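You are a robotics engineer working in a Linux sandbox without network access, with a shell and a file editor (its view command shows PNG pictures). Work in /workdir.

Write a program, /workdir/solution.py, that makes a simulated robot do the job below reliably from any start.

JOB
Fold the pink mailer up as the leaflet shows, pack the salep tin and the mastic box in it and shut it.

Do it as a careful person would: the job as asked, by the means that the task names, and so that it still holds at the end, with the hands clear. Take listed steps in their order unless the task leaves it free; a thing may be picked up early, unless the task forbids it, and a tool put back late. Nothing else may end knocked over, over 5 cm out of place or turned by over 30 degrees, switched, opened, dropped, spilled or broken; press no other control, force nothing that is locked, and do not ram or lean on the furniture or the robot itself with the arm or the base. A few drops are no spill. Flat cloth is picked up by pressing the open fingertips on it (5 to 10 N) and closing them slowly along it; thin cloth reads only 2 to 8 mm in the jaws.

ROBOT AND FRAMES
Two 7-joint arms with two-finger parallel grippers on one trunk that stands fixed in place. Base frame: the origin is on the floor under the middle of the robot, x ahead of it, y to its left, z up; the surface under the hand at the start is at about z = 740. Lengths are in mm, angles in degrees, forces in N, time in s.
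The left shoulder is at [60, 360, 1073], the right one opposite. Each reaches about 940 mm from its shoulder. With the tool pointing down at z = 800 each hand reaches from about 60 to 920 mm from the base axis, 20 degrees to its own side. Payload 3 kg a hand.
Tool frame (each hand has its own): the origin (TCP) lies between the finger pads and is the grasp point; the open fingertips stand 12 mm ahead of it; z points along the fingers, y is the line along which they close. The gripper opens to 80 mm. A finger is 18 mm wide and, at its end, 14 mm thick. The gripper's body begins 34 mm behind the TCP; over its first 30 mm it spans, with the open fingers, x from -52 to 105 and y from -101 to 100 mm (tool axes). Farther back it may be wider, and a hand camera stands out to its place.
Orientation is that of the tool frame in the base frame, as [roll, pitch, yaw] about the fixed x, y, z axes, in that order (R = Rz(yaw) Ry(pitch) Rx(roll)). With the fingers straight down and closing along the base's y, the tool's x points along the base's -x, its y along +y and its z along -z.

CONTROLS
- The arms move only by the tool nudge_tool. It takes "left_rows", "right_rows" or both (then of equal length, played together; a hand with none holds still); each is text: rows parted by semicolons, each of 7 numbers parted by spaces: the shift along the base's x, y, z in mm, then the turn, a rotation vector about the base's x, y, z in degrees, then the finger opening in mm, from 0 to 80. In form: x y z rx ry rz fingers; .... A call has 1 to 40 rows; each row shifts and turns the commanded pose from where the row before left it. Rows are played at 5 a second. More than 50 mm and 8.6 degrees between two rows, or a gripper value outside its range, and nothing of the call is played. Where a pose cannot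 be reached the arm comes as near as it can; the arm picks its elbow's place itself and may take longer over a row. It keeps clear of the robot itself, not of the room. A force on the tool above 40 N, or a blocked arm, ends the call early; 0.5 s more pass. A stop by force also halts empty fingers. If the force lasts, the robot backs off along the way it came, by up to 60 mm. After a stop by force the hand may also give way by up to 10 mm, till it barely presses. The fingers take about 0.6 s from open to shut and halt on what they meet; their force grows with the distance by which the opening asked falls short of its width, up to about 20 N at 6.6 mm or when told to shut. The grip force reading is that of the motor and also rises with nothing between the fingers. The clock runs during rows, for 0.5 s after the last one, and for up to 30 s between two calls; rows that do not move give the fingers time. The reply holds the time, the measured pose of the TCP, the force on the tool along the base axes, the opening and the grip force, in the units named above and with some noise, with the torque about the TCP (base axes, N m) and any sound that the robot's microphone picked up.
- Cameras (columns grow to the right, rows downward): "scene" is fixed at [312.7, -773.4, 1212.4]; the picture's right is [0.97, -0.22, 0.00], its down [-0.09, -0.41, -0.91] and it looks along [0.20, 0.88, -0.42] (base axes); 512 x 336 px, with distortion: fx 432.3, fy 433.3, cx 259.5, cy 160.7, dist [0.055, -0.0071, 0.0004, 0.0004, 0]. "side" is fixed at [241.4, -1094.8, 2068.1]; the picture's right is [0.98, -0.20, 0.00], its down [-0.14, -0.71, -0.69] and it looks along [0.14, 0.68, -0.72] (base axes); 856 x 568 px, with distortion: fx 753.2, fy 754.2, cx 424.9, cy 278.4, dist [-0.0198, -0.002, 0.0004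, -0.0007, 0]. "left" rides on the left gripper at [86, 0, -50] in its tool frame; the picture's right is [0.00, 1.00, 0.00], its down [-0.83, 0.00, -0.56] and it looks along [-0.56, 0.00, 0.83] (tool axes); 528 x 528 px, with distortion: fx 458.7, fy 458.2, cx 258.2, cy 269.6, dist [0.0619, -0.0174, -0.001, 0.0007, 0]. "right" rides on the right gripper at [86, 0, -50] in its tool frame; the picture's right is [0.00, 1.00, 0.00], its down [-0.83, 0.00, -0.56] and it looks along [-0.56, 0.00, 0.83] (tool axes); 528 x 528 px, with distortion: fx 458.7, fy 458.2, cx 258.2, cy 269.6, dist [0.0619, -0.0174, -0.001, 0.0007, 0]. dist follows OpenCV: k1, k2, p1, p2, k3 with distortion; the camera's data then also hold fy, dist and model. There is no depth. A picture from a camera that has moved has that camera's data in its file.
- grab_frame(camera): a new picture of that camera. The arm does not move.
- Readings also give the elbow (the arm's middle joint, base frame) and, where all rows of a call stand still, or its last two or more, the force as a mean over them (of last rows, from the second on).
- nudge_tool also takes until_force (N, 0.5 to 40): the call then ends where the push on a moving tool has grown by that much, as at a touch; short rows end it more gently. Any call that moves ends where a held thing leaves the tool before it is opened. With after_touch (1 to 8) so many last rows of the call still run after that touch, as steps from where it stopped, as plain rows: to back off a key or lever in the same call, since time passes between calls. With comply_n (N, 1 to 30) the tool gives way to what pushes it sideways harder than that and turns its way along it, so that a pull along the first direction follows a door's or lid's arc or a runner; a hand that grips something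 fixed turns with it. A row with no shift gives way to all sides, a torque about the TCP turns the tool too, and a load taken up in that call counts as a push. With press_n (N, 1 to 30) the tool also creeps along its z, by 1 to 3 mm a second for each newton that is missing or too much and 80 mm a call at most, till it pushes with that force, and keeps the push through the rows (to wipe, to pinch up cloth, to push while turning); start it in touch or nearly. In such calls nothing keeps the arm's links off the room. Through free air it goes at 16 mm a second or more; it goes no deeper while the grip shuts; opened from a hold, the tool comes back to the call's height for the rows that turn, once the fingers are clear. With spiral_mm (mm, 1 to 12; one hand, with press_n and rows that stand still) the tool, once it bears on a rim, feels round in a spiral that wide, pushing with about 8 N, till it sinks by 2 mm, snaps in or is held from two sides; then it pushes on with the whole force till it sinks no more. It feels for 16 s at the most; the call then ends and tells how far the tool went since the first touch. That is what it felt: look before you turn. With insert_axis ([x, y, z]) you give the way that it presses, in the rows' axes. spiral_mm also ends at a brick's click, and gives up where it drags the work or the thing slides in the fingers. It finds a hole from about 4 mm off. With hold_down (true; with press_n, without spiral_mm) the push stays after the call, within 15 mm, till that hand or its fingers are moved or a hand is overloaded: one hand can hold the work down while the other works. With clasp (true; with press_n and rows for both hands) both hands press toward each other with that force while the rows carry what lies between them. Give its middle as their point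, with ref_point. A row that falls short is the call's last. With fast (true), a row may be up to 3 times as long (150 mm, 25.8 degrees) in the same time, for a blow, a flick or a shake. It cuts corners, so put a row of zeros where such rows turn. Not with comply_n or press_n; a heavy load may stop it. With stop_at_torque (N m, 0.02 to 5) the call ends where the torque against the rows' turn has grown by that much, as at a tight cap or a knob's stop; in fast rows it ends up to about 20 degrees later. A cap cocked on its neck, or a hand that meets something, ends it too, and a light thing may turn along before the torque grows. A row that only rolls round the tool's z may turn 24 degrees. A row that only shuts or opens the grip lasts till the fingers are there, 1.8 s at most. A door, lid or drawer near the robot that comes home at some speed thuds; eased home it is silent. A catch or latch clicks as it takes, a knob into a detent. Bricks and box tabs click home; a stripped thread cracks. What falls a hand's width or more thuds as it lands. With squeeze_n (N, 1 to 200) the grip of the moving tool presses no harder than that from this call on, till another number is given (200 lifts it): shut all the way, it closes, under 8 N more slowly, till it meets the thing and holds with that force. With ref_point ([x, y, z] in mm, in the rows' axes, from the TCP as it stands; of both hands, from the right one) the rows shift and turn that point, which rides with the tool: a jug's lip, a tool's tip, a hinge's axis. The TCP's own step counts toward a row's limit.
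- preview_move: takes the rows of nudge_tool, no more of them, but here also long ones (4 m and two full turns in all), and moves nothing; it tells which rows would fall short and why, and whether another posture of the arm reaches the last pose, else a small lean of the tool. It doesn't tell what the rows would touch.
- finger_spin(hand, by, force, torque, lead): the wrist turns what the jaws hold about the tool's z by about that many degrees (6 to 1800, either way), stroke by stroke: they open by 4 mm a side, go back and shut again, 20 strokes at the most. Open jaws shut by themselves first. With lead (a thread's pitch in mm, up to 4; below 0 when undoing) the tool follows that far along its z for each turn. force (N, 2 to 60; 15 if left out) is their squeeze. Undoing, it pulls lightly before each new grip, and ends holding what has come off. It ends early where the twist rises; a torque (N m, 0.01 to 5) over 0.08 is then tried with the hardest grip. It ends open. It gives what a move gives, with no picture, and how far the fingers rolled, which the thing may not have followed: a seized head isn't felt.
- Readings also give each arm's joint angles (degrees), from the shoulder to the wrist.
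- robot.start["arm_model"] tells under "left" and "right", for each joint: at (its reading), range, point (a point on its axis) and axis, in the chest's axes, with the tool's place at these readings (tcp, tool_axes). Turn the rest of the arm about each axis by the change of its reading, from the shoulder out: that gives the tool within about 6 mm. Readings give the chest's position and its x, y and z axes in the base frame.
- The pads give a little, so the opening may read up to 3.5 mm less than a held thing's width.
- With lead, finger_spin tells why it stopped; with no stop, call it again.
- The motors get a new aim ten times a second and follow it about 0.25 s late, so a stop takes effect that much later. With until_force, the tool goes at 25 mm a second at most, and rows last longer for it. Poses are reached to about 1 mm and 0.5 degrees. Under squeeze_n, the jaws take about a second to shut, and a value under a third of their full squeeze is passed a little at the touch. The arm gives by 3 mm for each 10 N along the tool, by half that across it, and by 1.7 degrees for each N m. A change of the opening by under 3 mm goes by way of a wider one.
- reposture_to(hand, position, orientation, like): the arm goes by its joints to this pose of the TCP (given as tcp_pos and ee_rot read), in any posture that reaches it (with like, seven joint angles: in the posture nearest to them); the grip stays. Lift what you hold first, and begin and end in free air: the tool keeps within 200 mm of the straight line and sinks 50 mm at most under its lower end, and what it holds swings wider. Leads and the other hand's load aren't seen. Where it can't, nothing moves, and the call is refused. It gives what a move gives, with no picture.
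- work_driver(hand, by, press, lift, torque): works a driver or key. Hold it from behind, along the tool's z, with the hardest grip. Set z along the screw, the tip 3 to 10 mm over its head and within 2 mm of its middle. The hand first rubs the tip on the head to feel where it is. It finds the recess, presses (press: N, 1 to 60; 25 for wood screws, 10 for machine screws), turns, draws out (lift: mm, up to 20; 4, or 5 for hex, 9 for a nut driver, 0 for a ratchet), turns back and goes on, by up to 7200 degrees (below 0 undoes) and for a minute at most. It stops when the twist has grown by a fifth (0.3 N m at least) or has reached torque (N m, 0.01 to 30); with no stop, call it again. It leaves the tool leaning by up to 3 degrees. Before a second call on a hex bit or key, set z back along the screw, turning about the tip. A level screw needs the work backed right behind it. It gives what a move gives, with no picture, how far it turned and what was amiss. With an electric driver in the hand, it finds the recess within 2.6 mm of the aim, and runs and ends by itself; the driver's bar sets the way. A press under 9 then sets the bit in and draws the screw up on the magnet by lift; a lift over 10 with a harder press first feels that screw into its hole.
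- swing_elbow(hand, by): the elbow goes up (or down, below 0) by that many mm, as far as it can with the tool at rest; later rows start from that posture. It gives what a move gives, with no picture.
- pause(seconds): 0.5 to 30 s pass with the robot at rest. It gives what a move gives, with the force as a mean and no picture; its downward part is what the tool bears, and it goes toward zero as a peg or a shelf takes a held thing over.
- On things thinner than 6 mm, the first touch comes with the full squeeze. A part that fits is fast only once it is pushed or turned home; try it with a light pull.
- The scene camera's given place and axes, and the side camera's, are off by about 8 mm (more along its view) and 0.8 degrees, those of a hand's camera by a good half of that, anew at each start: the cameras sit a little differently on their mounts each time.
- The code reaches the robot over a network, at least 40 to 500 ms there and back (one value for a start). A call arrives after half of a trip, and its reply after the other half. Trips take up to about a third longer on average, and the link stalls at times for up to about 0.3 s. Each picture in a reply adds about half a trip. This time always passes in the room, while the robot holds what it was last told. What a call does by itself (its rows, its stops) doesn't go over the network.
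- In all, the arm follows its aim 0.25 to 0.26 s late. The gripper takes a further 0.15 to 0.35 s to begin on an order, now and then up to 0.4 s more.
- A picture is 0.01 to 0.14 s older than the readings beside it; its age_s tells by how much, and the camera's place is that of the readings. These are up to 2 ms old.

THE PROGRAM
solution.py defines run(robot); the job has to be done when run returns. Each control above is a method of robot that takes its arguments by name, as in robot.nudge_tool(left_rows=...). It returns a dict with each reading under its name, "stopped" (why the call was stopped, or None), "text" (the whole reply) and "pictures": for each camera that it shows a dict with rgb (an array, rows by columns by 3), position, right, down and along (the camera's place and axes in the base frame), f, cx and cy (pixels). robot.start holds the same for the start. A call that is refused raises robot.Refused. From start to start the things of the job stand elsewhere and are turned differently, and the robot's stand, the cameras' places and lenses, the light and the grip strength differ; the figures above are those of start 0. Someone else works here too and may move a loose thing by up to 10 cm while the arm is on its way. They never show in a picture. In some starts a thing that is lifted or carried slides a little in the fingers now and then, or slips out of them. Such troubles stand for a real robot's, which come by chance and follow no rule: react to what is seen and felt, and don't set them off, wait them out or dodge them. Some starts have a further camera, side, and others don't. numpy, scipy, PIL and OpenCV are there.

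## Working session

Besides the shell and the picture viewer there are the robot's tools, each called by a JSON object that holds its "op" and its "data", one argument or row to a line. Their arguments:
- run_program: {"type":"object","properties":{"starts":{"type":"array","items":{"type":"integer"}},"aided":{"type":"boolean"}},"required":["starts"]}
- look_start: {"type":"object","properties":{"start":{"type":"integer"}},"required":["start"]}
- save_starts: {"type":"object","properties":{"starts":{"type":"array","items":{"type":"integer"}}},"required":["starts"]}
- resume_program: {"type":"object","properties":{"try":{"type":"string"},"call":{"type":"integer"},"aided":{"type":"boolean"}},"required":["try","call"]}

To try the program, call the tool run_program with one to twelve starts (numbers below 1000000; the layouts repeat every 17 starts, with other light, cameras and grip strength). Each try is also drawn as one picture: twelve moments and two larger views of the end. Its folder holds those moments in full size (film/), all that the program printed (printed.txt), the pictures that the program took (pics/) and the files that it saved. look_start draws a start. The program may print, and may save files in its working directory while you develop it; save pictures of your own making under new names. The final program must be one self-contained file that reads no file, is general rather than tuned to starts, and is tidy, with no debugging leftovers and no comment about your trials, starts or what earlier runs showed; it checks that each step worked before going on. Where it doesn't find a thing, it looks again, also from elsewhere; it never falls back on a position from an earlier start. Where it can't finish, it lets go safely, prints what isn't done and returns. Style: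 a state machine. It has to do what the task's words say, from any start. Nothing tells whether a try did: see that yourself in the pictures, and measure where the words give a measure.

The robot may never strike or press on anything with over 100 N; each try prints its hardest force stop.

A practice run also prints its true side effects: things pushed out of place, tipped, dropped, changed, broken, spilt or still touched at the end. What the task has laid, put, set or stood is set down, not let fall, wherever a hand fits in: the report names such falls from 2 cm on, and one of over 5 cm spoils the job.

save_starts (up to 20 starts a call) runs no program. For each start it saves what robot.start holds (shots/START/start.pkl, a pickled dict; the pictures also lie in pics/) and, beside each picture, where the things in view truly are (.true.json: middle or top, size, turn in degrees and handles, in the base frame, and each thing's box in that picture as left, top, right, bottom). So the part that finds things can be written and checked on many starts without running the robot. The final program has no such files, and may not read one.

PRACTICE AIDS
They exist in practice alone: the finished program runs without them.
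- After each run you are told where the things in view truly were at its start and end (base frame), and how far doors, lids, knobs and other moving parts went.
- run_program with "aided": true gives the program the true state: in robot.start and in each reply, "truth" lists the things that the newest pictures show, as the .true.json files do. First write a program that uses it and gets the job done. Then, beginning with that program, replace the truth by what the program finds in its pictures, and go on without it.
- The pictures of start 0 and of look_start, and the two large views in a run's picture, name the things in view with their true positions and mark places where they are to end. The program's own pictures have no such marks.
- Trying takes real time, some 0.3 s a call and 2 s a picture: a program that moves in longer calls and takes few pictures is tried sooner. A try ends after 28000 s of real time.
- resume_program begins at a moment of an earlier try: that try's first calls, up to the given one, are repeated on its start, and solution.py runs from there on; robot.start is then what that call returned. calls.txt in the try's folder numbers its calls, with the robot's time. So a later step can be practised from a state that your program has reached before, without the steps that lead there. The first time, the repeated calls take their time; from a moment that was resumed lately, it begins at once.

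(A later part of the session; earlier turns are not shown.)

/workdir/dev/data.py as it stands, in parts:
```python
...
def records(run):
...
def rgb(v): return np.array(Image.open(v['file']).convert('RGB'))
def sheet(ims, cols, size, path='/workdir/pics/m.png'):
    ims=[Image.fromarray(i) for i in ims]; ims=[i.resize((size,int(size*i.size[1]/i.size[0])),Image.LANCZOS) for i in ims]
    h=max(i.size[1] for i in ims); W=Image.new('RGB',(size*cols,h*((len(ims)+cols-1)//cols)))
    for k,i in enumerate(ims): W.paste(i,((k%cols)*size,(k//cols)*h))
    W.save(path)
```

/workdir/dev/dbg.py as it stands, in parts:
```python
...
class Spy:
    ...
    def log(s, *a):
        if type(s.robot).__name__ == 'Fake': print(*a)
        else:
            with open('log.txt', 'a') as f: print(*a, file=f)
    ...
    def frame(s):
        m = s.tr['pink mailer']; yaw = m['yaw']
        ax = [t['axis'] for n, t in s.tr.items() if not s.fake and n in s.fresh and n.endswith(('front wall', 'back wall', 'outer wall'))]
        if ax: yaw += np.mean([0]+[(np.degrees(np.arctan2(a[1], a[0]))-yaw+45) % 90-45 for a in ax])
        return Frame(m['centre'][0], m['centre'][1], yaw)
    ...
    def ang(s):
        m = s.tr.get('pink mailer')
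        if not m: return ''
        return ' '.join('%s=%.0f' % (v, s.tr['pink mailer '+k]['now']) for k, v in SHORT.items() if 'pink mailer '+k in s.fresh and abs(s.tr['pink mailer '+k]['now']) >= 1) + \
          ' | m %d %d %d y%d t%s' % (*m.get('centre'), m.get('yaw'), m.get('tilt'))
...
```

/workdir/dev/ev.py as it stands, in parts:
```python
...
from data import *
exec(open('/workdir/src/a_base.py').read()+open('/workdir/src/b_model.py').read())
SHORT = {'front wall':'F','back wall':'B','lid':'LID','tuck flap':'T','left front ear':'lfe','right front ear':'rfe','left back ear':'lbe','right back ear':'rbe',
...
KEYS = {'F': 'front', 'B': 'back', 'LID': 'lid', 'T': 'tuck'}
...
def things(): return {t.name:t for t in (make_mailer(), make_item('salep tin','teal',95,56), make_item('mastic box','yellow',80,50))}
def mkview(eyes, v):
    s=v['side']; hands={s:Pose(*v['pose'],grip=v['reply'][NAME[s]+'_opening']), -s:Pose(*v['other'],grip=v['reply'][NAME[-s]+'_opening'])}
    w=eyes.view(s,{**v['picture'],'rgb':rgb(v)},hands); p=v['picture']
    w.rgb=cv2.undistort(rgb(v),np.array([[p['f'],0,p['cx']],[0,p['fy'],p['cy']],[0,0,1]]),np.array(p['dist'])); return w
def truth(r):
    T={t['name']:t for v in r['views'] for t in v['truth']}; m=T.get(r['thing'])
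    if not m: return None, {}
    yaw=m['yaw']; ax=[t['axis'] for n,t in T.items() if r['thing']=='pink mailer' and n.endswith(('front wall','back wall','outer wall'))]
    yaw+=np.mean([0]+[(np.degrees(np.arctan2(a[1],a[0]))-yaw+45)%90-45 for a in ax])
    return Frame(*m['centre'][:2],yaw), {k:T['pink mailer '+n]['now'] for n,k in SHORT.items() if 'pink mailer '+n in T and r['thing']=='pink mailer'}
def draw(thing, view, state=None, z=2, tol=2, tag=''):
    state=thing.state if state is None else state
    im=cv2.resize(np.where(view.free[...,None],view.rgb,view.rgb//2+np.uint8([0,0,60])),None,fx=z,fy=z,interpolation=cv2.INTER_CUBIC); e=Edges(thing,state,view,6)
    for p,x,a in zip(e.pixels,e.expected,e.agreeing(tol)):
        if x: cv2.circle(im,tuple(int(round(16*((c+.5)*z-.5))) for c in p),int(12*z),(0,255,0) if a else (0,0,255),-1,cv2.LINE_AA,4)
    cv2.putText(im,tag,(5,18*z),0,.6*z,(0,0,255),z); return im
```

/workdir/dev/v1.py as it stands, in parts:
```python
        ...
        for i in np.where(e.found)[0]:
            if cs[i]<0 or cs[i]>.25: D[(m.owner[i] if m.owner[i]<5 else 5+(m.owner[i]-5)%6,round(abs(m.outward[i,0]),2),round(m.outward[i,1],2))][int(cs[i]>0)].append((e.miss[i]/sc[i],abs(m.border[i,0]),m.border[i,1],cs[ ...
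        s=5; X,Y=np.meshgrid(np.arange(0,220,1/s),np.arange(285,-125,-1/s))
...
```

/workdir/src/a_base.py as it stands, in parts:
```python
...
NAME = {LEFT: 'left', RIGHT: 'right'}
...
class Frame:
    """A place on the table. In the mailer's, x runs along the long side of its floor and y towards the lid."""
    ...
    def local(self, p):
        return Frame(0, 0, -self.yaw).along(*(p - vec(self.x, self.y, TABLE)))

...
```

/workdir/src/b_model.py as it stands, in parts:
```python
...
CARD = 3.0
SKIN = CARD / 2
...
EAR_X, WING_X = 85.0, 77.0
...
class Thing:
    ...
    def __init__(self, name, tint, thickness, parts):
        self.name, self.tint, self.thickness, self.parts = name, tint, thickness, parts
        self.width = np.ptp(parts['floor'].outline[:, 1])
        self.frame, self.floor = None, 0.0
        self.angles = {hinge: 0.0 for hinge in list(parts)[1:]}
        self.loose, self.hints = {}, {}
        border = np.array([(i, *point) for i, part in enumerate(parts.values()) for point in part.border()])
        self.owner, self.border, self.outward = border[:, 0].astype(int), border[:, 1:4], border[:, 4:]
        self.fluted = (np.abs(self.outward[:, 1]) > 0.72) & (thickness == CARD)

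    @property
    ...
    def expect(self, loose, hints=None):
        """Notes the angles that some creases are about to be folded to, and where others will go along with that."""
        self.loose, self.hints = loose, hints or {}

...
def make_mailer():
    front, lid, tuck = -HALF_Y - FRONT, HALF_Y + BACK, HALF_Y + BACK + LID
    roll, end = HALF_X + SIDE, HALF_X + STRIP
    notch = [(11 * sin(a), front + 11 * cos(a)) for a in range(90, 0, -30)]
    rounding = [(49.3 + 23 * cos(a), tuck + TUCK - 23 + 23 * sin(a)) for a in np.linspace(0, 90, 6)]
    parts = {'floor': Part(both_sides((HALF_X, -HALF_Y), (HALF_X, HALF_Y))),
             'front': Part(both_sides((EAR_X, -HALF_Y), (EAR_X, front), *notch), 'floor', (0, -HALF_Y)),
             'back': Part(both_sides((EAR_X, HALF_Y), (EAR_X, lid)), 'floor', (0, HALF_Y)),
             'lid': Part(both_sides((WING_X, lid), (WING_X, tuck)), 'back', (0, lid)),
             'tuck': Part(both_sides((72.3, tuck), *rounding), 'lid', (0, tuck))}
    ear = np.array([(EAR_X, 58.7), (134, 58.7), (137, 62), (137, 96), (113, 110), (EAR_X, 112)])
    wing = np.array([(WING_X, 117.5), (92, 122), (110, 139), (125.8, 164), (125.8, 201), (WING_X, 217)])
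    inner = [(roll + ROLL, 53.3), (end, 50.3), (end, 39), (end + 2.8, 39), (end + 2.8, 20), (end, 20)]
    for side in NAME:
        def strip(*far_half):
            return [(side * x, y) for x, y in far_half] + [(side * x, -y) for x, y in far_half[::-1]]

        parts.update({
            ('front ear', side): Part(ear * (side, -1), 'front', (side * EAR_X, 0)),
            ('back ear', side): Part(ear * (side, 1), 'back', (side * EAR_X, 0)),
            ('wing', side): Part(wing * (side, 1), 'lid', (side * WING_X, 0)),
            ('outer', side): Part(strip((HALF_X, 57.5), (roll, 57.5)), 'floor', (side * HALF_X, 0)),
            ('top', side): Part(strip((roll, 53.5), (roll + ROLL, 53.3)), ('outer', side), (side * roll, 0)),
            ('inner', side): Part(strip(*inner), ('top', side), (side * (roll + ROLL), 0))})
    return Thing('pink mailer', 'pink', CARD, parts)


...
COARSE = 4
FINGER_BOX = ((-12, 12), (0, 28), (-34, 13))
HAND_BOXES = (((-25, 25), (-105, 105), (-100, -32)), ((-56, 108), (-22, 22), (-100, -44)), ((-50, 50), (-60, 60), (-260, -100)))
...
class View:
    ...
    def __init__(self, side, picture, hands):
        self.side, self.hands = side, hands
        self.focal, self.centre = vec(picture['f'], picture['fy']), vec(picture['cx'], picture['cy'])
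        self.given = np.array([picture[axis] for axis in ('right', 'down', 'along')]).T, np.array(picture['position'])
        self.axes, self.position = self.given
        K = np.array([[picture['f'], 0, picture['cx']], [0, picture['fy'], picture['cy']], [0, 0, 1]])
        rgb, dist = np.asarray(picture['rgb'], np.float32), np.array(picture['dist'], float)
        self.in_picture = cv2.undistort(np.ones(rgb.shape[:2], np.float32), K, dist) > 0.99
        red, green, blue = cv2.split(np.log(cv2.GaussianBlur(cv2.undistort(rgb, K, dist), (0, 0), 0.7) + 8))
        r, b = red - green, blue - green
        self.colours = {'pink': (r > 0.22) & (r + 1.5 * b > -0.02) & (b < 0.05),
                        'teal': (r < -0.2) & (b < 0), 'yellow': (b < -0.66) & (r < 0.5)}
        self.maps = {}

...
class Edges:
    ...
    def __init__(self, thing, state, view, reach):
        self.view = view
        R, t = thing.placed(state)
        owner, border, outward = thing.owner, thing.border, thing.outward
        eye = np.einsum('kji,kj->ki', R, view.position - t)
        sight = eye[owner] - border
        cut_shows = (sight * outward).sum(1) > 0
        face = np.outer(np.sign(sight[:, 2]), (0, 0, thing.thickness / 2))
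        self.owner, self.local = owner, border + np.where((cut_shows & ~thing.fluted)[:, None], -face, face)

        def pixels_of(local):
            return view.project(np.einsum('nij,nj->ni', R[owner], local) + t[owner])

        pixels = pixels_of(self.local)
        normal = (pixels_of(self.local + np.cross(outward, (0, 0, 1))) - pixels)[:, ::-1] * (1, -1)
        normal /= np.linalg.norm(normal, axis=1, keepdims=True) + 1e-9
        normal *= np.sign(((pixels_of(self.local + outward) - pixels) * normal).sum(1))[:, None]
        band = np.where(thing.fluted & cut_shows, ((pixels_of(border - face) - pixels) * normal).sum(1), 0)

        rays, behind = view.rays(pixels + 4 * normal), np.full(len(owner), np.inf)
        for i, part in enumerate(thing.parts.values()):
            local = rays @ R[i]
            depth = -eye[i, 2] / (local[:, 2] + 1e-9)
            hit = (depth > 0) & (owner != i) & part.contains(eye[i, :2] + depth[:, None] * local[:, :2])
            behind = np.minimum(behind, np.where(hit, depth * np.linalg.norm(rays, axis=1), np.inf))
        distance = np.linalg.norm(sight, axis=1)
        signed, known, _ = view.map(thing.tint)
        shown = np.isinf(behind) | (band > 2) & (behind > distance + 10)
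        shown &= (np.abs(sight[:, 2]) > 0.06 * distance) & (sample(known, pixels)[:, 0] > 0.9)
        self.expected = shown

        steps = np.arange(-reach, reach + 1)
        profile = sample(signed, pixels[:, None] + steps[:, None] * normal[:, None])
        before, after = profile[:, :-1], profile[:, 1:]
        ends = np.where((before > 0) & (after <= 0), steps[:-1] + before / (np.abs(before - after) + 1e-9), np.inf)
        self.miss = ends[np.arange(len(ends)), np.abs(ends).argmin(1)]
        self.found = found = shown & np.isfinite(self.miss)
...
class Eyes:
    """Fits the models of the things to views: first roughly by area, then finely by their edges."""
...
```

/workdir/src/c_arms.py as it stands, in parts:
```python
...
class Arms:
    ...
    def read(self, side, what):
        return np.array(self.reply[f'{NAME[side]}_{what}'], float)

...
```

View /workdir/pics/h.png

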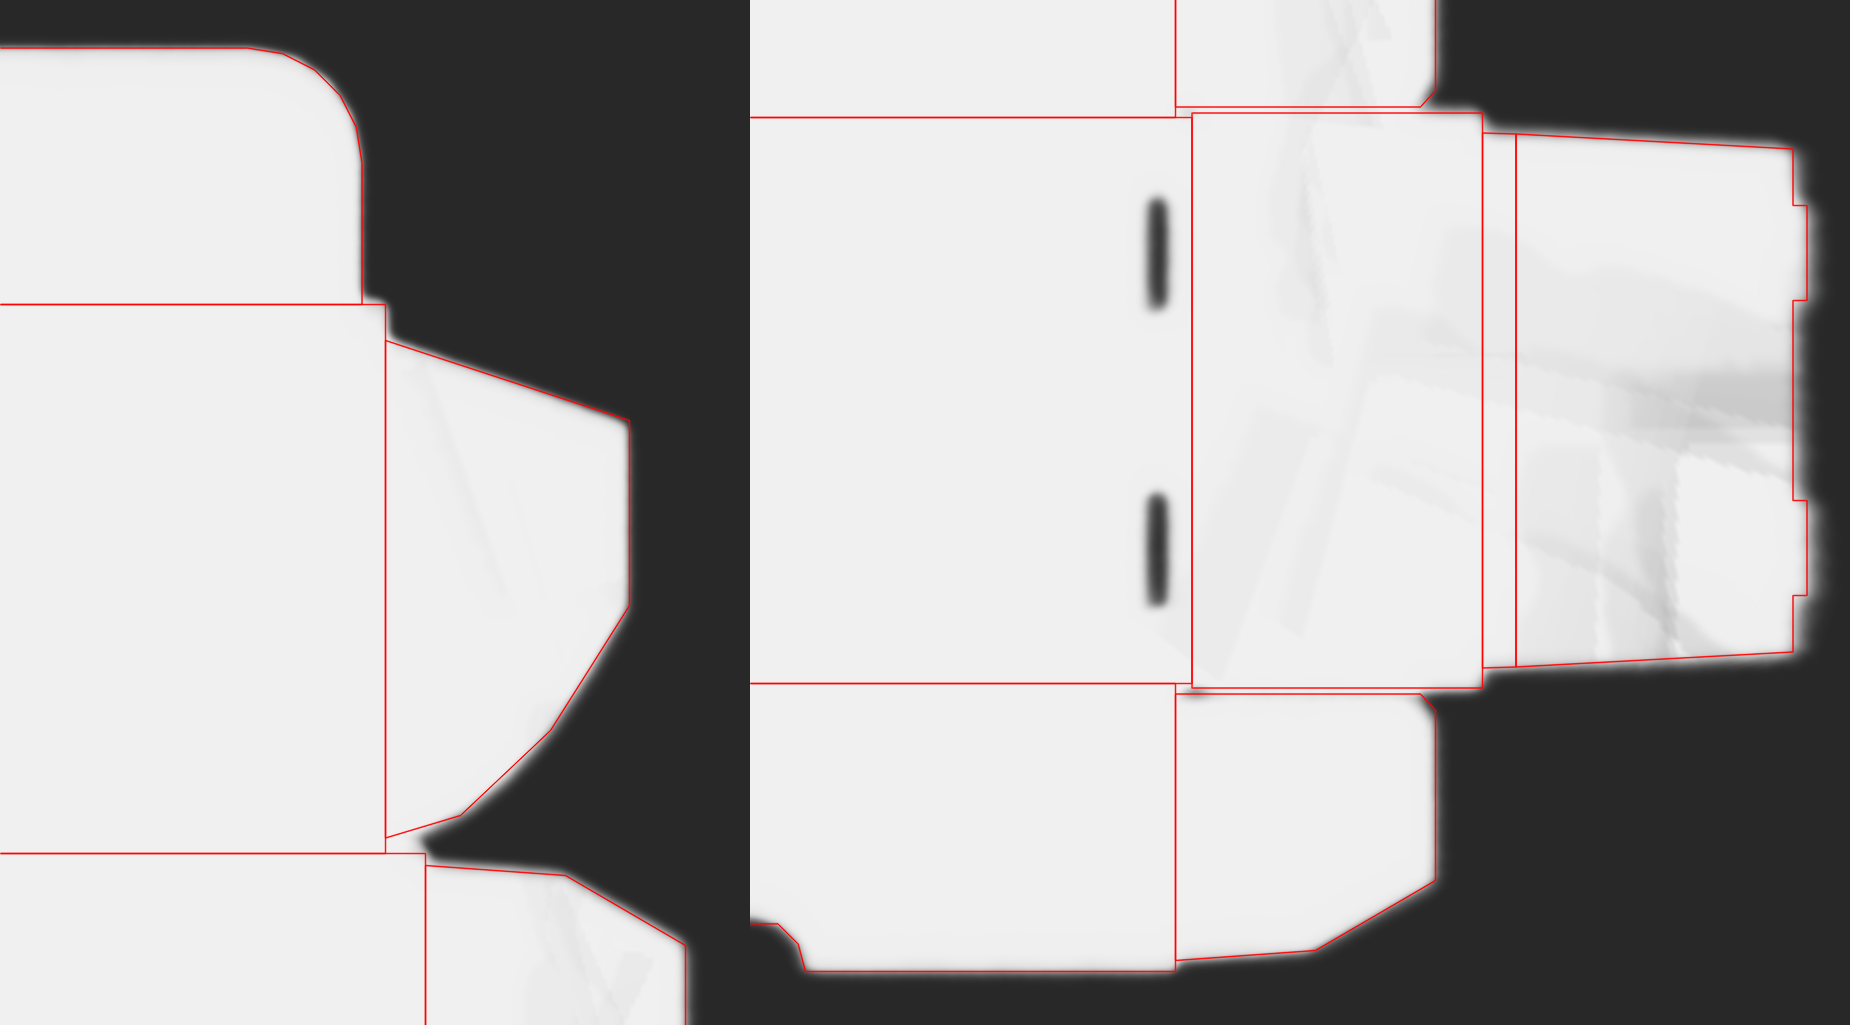

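```bash
cd /workdir; python3 - <<'EOF'
exec(open('/workdir/dev/ev.py').read())
R=records('055_start15'); eyes=Eyes(); ims=[]
for i,k,(x,y) in ((15,0,(150,200)),(23,0,(100,290)),(10,0,(180,120))):
    v=mkview(eyes,R[i]['views'][k]); c=lambda im: cv2.resize(im[y:y+170,x:x+170],None,fx=3.5,fy=3.5,interpolation=cv2.INTER_NEAREST)
    L=np.log(v.rgb.astype(np.float32)+8); r=L[...,0]-L[...,1]
    ims+=[c(v.rgb), c(np.dstack([(r*400).clip(0,255).astype(np.uint8)]*3)), c(np.dstack([v.colours['pink']*np.uint8(255)]*3))]
sheet(ims,3,595)
EOF
```

```text
(no output)
```

View /workdir/pics/m.png

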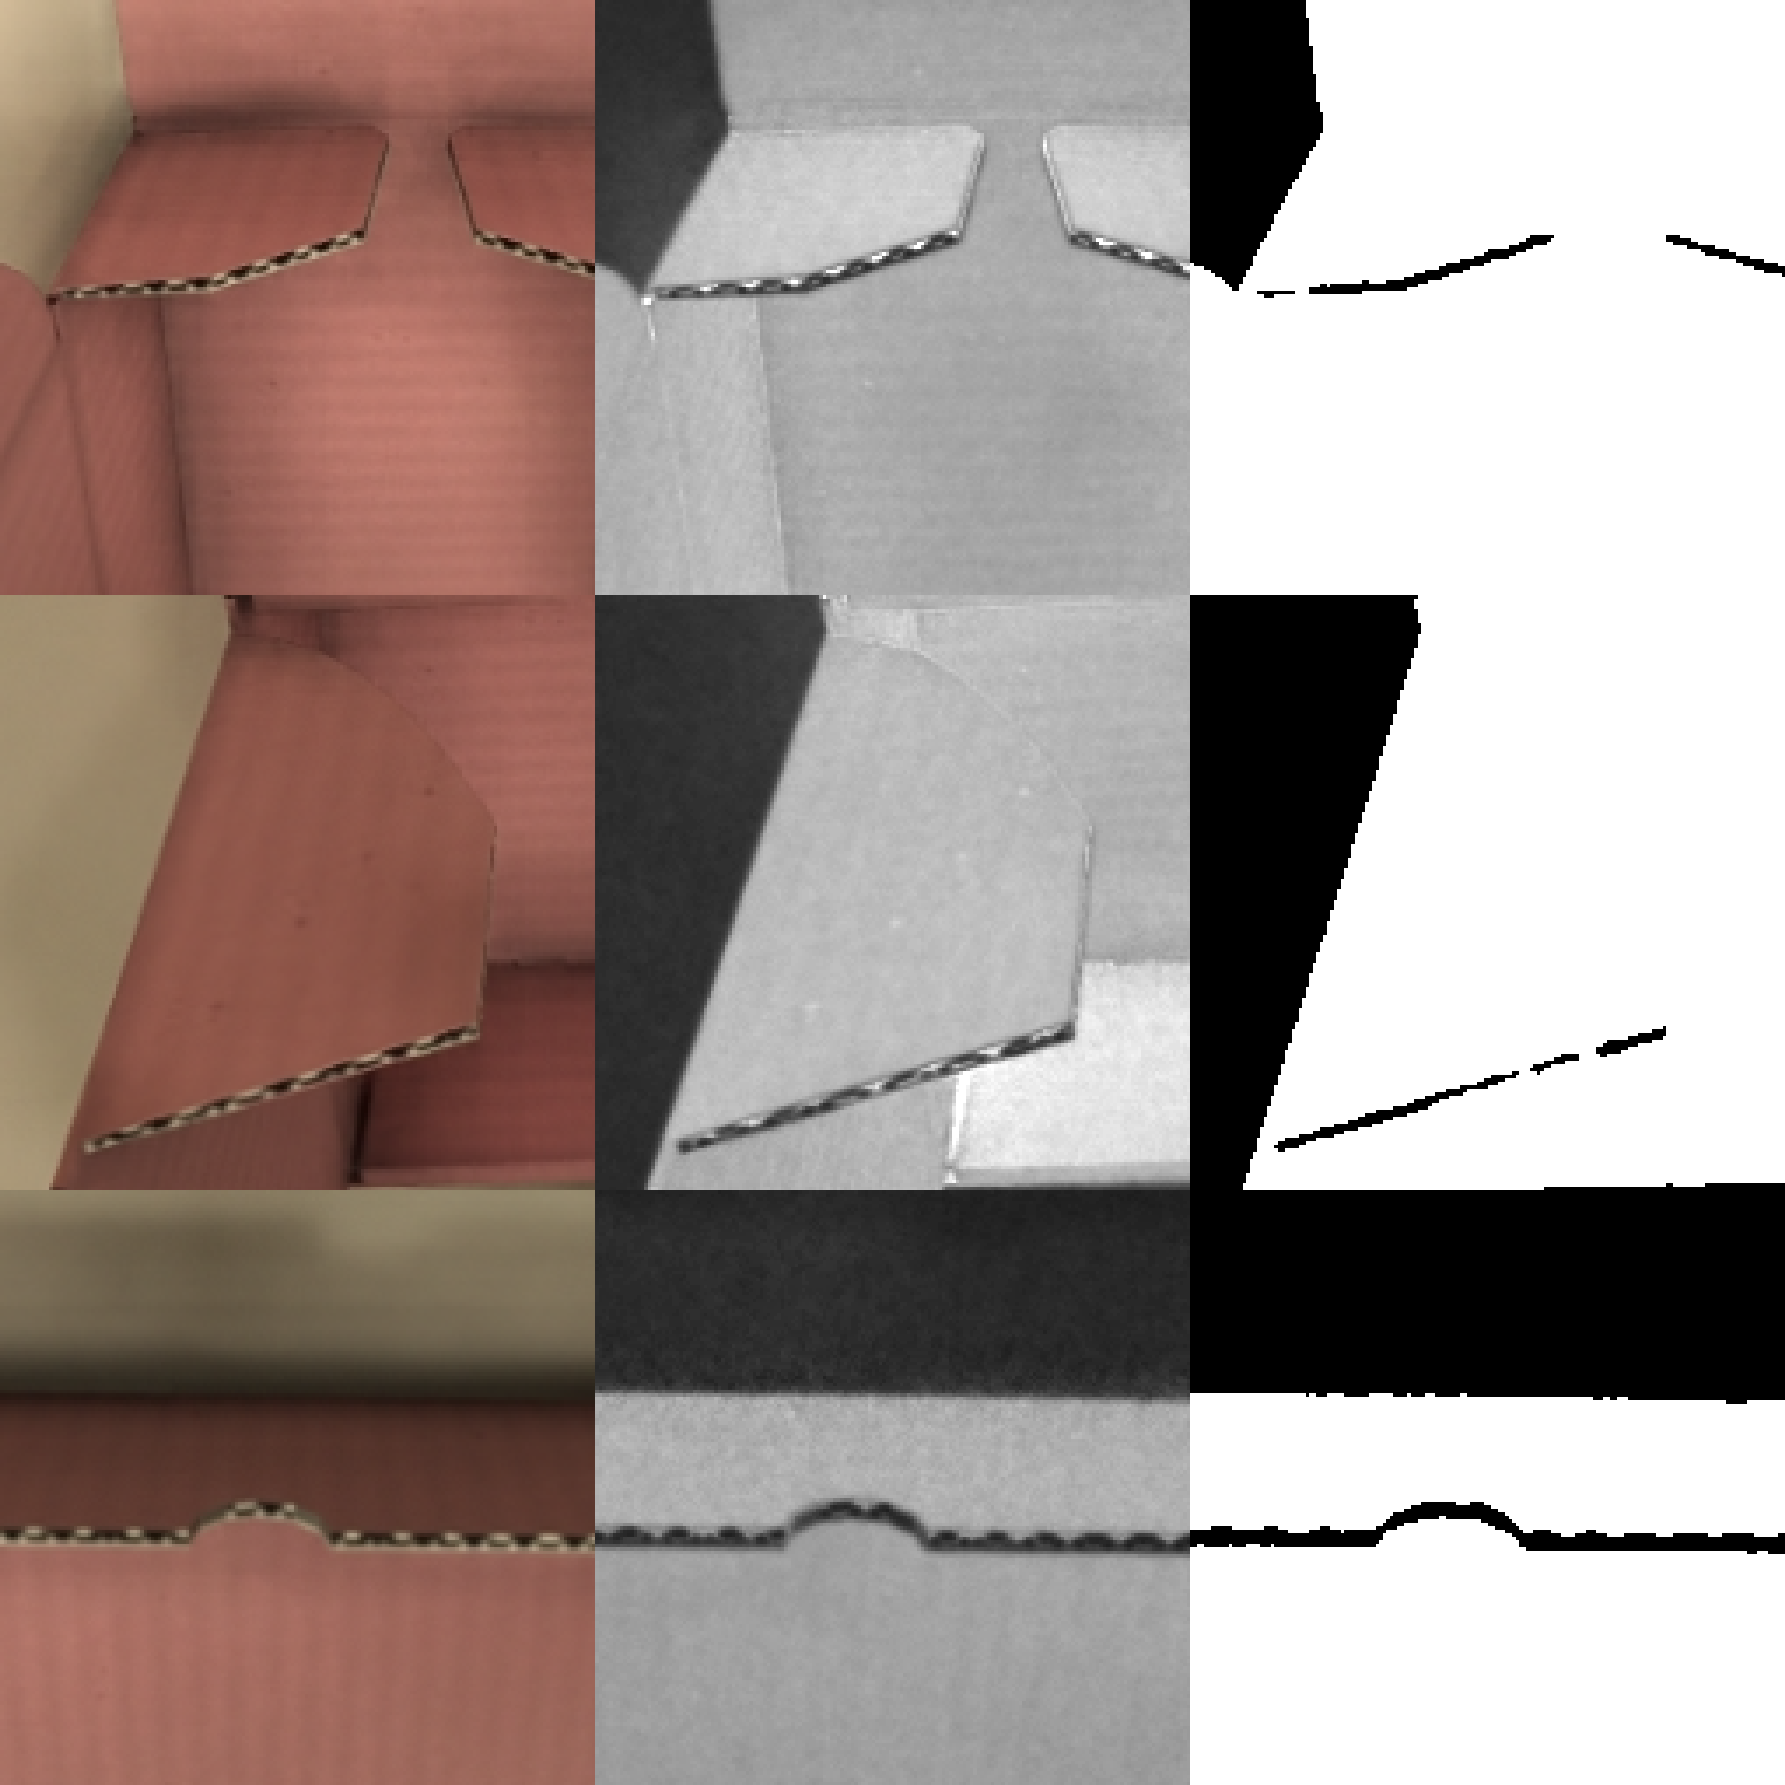

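```bash
cd /workdir; python3 - <<'EOF'
import re
s=open('src/b_model.py').read()
s=s.replace("""        self.fluted = (np.abs(self.outward[:, 1]) > 0.72) & (thickness == CARD)
""","""        self.creased = np.array([any(cv2.pointPolygonTest(part.outline, tuple(point[:2]), False) > 0 for part in parts.values())
                                 for point in self.border + 0.3 * self.outward])
        self.cut = ~self.creased & (thickness == CARD)
""")
s=s.replace("""        cut_shows = (sight * outward).sum(1) > 0
        face = np.outer(np.sign(sight[:, 2]), (0, 0, thing.thickness / 2))
        self.owner, self.local = owner, border + np.where((cut_shows & ~thing.fluted)[:, None], -face, face)
""","""        beyond, above = (sight * outward).sum(1), sight[:, 2]
        face = np.outer(np.sign(above), (0, 0, thing.thickness / 2))
        bend = (SKIN * np.abs(above)[:, None] * outward - beyond[:, None] * face) / np.hypot(beyond, above)[:, None]
        self.owner = owner
        self.local = border + np.where(thing.creased[:, None], bend, np.where((thing.cut | (beyond < 0))[:, None], face, -face))
""")
s=s.replace("thing.fluted & cut_shows","thing.cut & (beyond > 0)").replace("np.abs(sight[:, 2]) > 0.06","np.abs(above) > 0.06")
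s=s.replace("(r > 0.22) & (r + 1.5 * b > -0.02)","(r > 0.23) & (r + 1.5 * b > 0.03)")
s=s.replace("(134, 58.7), (137, 62), (137, 96), (113, 110), (EAR_X, 112)","(133, 58.7), (137, 62.7), (137, 96), (113, 110), (EAR_X, 112.2)")
s=s.replace("(WING_X, 117.5), (92, 122), (110, 139), (125.8, 164), (125.8, 201), (WING_X, 217)","(WING_X, 117), (84, 118), (92, 121.5), (101, 128.7), (110, 138.4), (118, 149.7), (125.6, 164), (125.6, 200.4), (WING_X, 217)")
s=s.replace("FINGER_BOX = ((-12, 12), (0, 28), (-34, 13))","FINGER_BOX = ((-13, 13), (-1, 28), (-34, 14))")
open('src/b_model.py','w').write(s)
EOF
sed -i 's/round(abs(m.outward\[i,0\]),2),round(m.outward\[i,1\],2)/float(round(abs(m.outward[i,0]),2)),float(round(m.outward[i,1],2))/' dev/v1.py; python3 dev/v1.py | cut -c1-150
cat > dev/v2.py <<'EOF'
exec(open('/workdir/dev/ev.py').read())
run=sys.argv[1]; show=[int(a) for a in sys.argv[2:]]; R=records(run); eyes=Eyes(); T=things(); ims=[]
for i,r in enumerate(R):
    th=T[r['thing']]; V=[mkview(eyes,v) for v in r['views']]; f,ang=truth(r); t=time.time()
    if r['kind']!='find':
        if r['thing']!='pink mailer' or r['step'] in ('turn','raise_back'): th.frame=Frame(*r['frame'])
        th.floor=r['floor']; th.expect(r['loose'],r['hints'])
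    eyes.quality=None; ok=getattr(eyes,r['kind'])(th,V); t=time.time()-t
    out='%2d %-11s %-6s %s %-5s %-10s %.1fs'%(i,r['step'],r['thing'][:6],''.join(NAME[v.side][0] for v in V)[:2].ljust(2),ok,eyes.quality and '%d/%d'%eyes.quality[:2],t)
    if f and th.frame:
        d=f.local(th.frame.point(0,0)); out+=' d %5.1f %5.1f %5.1f |'%(d[0],d[1],(th.frame.yaw-f.yaw+90)%180-90)
        out+=' '.join('%s %.0f/%.0f'%(k,th.angles[KEYS[k]],a) for k,a in ang.items() if abs(th.angles[KEYS[k]]-a)>2.5)
    if not show: print(out)
    if i in show: print(out); ims+=[draw(th,v,tag=str(i)) for v in V if th.frame]
    if show and i>=max(show): break
if ims: sheet(ims,min(3,len(ims)),640)
EOF
python3 dev/v2.py 055_start15
```

```text
055_start15 True (np.int64(1693), np.int64(1761)) [ 0.35 -0.53  0.1 ] [-0.08  0.21 -0.4   2.1   4.02  2.94] [-0.37  0.35  0.09 -0.1   6.98 -0.28]
055_start4 True (np.int64(1677), np.int64(1728)) [-0.17  0.83  0.29] [ 0.52  0.5  -0.48  2.16  0.94  2.7 ] [-0.13  0.18 -0.37 -1.33 -3.21 -8.72]
055_start2 True (np.int64(1587), np.int64(1737)) [ 0.08 -0.39 -0.21] [ 0.19 -0.08  0.39 -1.59  7.56  2.29] [ 0.16 -0.51  0.28  5.77  2.78 -3.02]
055_start13 True (np.int64(1581), np.int64(1721)) [ 0.66 -1.12 -0.06] [ 0.23  0.1  -0.12 -1.08 -0.01 -0.14] [-0.04  0.03  0.53  5.97 -7.54 -0.58]
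front (0.0, -1.0) at 45 -114  hidden: 0.15 (303)  shows: -0.63 (6) h=0.8
front (0.71, -0.71) at 8 -107  hidden: 0.30 (16)  shows: 0.13 (9) h=1.2
front (0.97, -0.26) at 10 -111  hidden: 0.05 (17)  shows: -0.74 (8) h=1.6
front (1.0, 0.0) at 85 -79  hidden: 2.60 (28)  shows: 1.04 (1) h=0.9
back (1.0, 0.0) at 85 112  hidden: 1.16 (16)  shows: 
lid (0.0, 1.0) at 75 224  hidden: -0.66 (8)  shows: 0.72 (18) h=1.2
lid (1.0, 0.0) at 77 217  hidden: 0.76 (65)  shows: 1.13 (10) h=0.9
tuck (0.0, 1.0) at 25 276  hidden: 0.00 (200)  shows: 
tuck (0.16, 0.99) at 53 275  hidden: -0.11 (34)  shows: 
tuck (0.45, 0.89) at 60 273  hidden: 0.29 (32)  shows: 
tuck (0.71, 0.71) at 65 269  hidden: 0.24 (56)  shows: 0.49 (6) h=0.8
tuck (0.89, 0.45) at 70 263  hidden: 0.15 (62)  shows: 0.14 (16) h=0.8
tuck (0.99, 0.16) at 72 256  hidden: -0.03 (64)  shows: -0.22 (16) h=0.8
tuck (1.0, 0.0) at 72 238  hidden: -0.09 (224)  shows: -0.23 (42) h=0.8
('front ear', -1) (0.08, -1.0) at 99 -111  hidden: 0.33 (119)  shows: 
('front ear', -1) (0.5, -0.86) at 125 -103  hidden: 0.03 (199)  shows: 
('front ear', -1) (0.71, 0.71) at 135 -61  hidden: -0.56 (30)  shows: -0.51 (1) h=1.9
('front ear', -1) (1.0, 0.0) at 137 -79  hidden: -0.01 (230)  shows: 
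('back ear', -1) (0.08, 1.0) at 99 111  hidden: -0.23 (112)  shows: 0.42 (205) h=1.9
('back ear', -1) (0.5, 0.86) at 125 103  hidden: 0.02 (126)  shows: 0.06 (76) h=1.5
('back ear', -1) (1.0, 0.0) at 137 79  hidden: 0.10 (256)  shows: 
('wing', -1) (0.32, 0.95) at 101 209  hidden: -0.07 (195)  shows: 0.20 (299) h=0.9
('wing', -1) (0.4, -0.92) at 88 120  hidden: -0.35 (64)  shows: 0.23 (32) h=2.0
('wing', -1) (0.62, -0.78) at 96 125  hidden: -0.14 (93)  shows: -0.09 (24) h=1.8
('wing', -1) (0.73, -0.68) at 105 133  hidden: 0.09 (106)  shows: -0.03 (24) h=1.4
('wing', -1) (0.82, -0.58) at 114 144  hidden: -0.20 (88)  shows: -0.29 (24) h=0.9
('wing', -1) (0.88, -0.47) at 122 157  hidden: 0.05 (112)  shows: 0.05 (4) h=0.8
('wing', -1) (1.0, 0.0) at 126 182  hidden: 0.11 (281)  shows: 
('outer', -1) (0.0, -1.0) at 140 -58  hidden: 0.19 (23)  shows: 0.50 (43) h=1.2
('outer', -1) (0.0, 1.0) at 141 58  hidden: -0.32 (49)  shows: 0.41 (42) h=2.9
('outer', -1) (1.0, 0.0) at 146 -7  hidden: 0.49 (53)  shows: 
('top', -1) (0.03, -1.0) at 150 -53  hidden: -0.41 (14)  shows: 0.53 (20) h=1.3
('top', -1) (0.03, 1.0) at 150 53  hidden: -0.26 (32)  shows: 0.89 (32) h=2.8
('inner', -1) (0.05, -1.0) at 167 -53  hidden: 0.19 (32)  shows: 0.29 (29) h=1.2
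('inner', -1) (0.05, 1.0) at 179 52  hidden: 0.09 (205)  shows: 0.26 (212) h=2.6
('inner', -1) (1.0, 0.0) at 209 8  hidden: 0.91 (399)  shows: -1.44 (1) h=2.0
 0 seek        pink m lr True  666/759    2.3s d   1.2   1.7   0.2 |
 1 seek        salep  lr True  79/109     0.2s d  -0.3   4.9  -0.4 |
 2 seek        mastic lr True  126/128    0.2s d  -4.6   5.7  -0.3 |
 3 pick        salep  l  True  74/76      0.0s d   1.6   2.7  -0.1 |
 4 pick        salep  l  True  58/76      0.0s d  -0.9   2.7  -0.3 |
 5 pick        mastic r  True  62/64      0.0s d  -8.8  -1.8  -0.5 |
 6 pick        mastic r  True  50/64      0.0s d  -8.3  -1.9  -0.9 |
 7 turn        pink m lr False 383/681    0.4s d   0.0  -0.0   0.0 |
 8 calibrate   pink m lr True  1693/1761  1.6s d  -0.4   0.5   0.1 |
 9 lift_flap   pink m lr True  645/661    0.5s d  -0.1   0.8   0.4 |
10 fold_front  pink m lr True  658/779    0.4s d  -0.4   0.8   0.4 |
11 lift_flap   pink m lr True  724/769    0.5s d  -0.6   0.4   0.1 |
12 bend_tuck   pink m lr True  698/755    0.5s d  -0.1   1.0   0.2 |
13 raise_back  pink m r  True  265/292    0.5s d   0.2   1.2   0.5 |
14 crease_back pink m r  True  296/329    0.3s d   0.1   1.5   0.2 |
15 fold_ears   pink m r  True  294/360    0.5s d  -0.9   0.8   0.3 |
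16 get_ready   pink m lr True  658/730    0.7s d  -0.0   0.4   0.4 |
17 get_ready   pink m l  True  252/290    0.4s d   0.1   0.5   0.5 |
18 fold_ears   pink m l  True  283/322    0.6s d   0.6   0.2   0.4 |
19 fold_side   pink m lr True  582/708    1.1s d   1.1   0.6   0.5 |T 4/1 rfe 87/84 rbe 86/83 lt 62/84 li 90/97
20 get_ready   pink m r  True  300/332    0.5s d  -0.6   1.4   0.6 |T 5/1 lt 61/84 li 90/97
21 fold_side   pink m lr True  510/656    0.8s d   2.0   1.3   0.7 |T 5/1 lt 61/83 li 90/96 rt 59/87
22 get_ready   pink m r  True  260/297    0.4s d  -1.3   1.6  -0.0 |T 5/1 lt 60/83 li 90/96
23 fold_wing   pink m r  True  276/326    0.5s d  -1.5   1.9   0.4 |T 5/1 lt 60/83 li 90/96
24 get_ready   pink m lr True  472/659    0.6s d  -1.3   1.5   0.7 |lt 59/83 li 90/96 rt 59/87
25 get_ready   pink m l  True  249/283    0.4s d   1.3   0.5   0.7 |li 90/96 ro 92/90 rt 59/87
26 fold_wing   pink m l  True  273/319    0.6s d   2.0   0.5   0.6 |li 90/96 ro 93/90 rt 59/87
27 fold_tuck   pink m lr True  477/639    0.8s d   1.5   0.9   0.4 |lt 59/83 li 90/96 rt 58/87
28 pick        salep  l  True  54/76      0.0s d   4.8   0.7   0.4 |
29 pick        salep  l  False 22/76      0.0s d   0.0   0.0   0.0 |
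30 stow        pink m r  True  282/317    0.5s d  -0.9   1.7   0.2 |lt 59/83 li 90/96 rt 58/87
31 stow        salep  l  False 17/22      0.1s d  -1.2   1.0  -0.3 |
32 pack        pink m lr True  480/639    0.9s d   1.2   0.9   0.4 |lt 59/83 li 90/96 rt 58/87 ri 90/92
33 pack        salep  lr False 56/152     0.1s d  -1.4   2.1  -0.3 |
34 pick        mastic r  True  64/64      0.0s d  -2.9   0.1   0.1 |
35 pick        mastic r  True  64/64      0.1s d  -2.7   0.6   0.3 |
36 stow        pink m l  True  287/320    0.4s d   2.8   1.2   0.4 |lt 59/83 rt 58/87 ri 90/92
37 stow        mastic r  False 16/17      0.0s d   0.8   1.0  -0.3 |
38 pack        pink m lr True  470/640    0.5s d   1.6   1.2   0.4 |lt 59/83 li 90/96 rt 57/87 ri 90/92
39 pack        mastic lr False 63/128     0.1s d  -0.2  -0.0  -0.3 |
40 get_ready   pink m r  True  252/281    0.4s d  -1.5   1.6   0.3 |lt 59/83 li 90/96 rt 57/87 ri 90/92
41 lower_lid   pink m r  True  288/352    0.5s d  -1.3   0.7   0.4 |lt 59/83 li 90/96 ri 90/93
42 shut_lid    pink m r  True  296/331    0.5s d  -0.8   0.9   0.6 |LID 87/97 T 89/81 lt 58/83 li 90/96 ri 90/93
43 inspect     pink m lr True  579/763    0.6s d  -0.8   0.5   0.6 |lt 58/83 li 90/96 rt 58/86 ri 90/93
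```

```bash
cd /workdir; python3 dev/v2.py 055_start15 21 28 29 31 42
```

```text
21 fold_side   pink m lr True  510/656    0.8s d   2.0   1.3   0.7 |T 5/1 lt 61/83 li 90/96 rt 59/87
28 pick        salep  l  True  54/76      0.0s d   4.8   0.7   0.4 |
29 pick        salep  l  False 22/76      0.0s d   0.0   0.0   0.0 |
31 stow        salep  l  False 17/22      0.0s d  -1.2   1.0  -0.3 |
42 shut_lid    pink m r  True  296/331    0.5s d  -0.8   0.9   0.6 |LID 87/97 T 89/81 lt 58/83 li 90/96 ri 90/93
```

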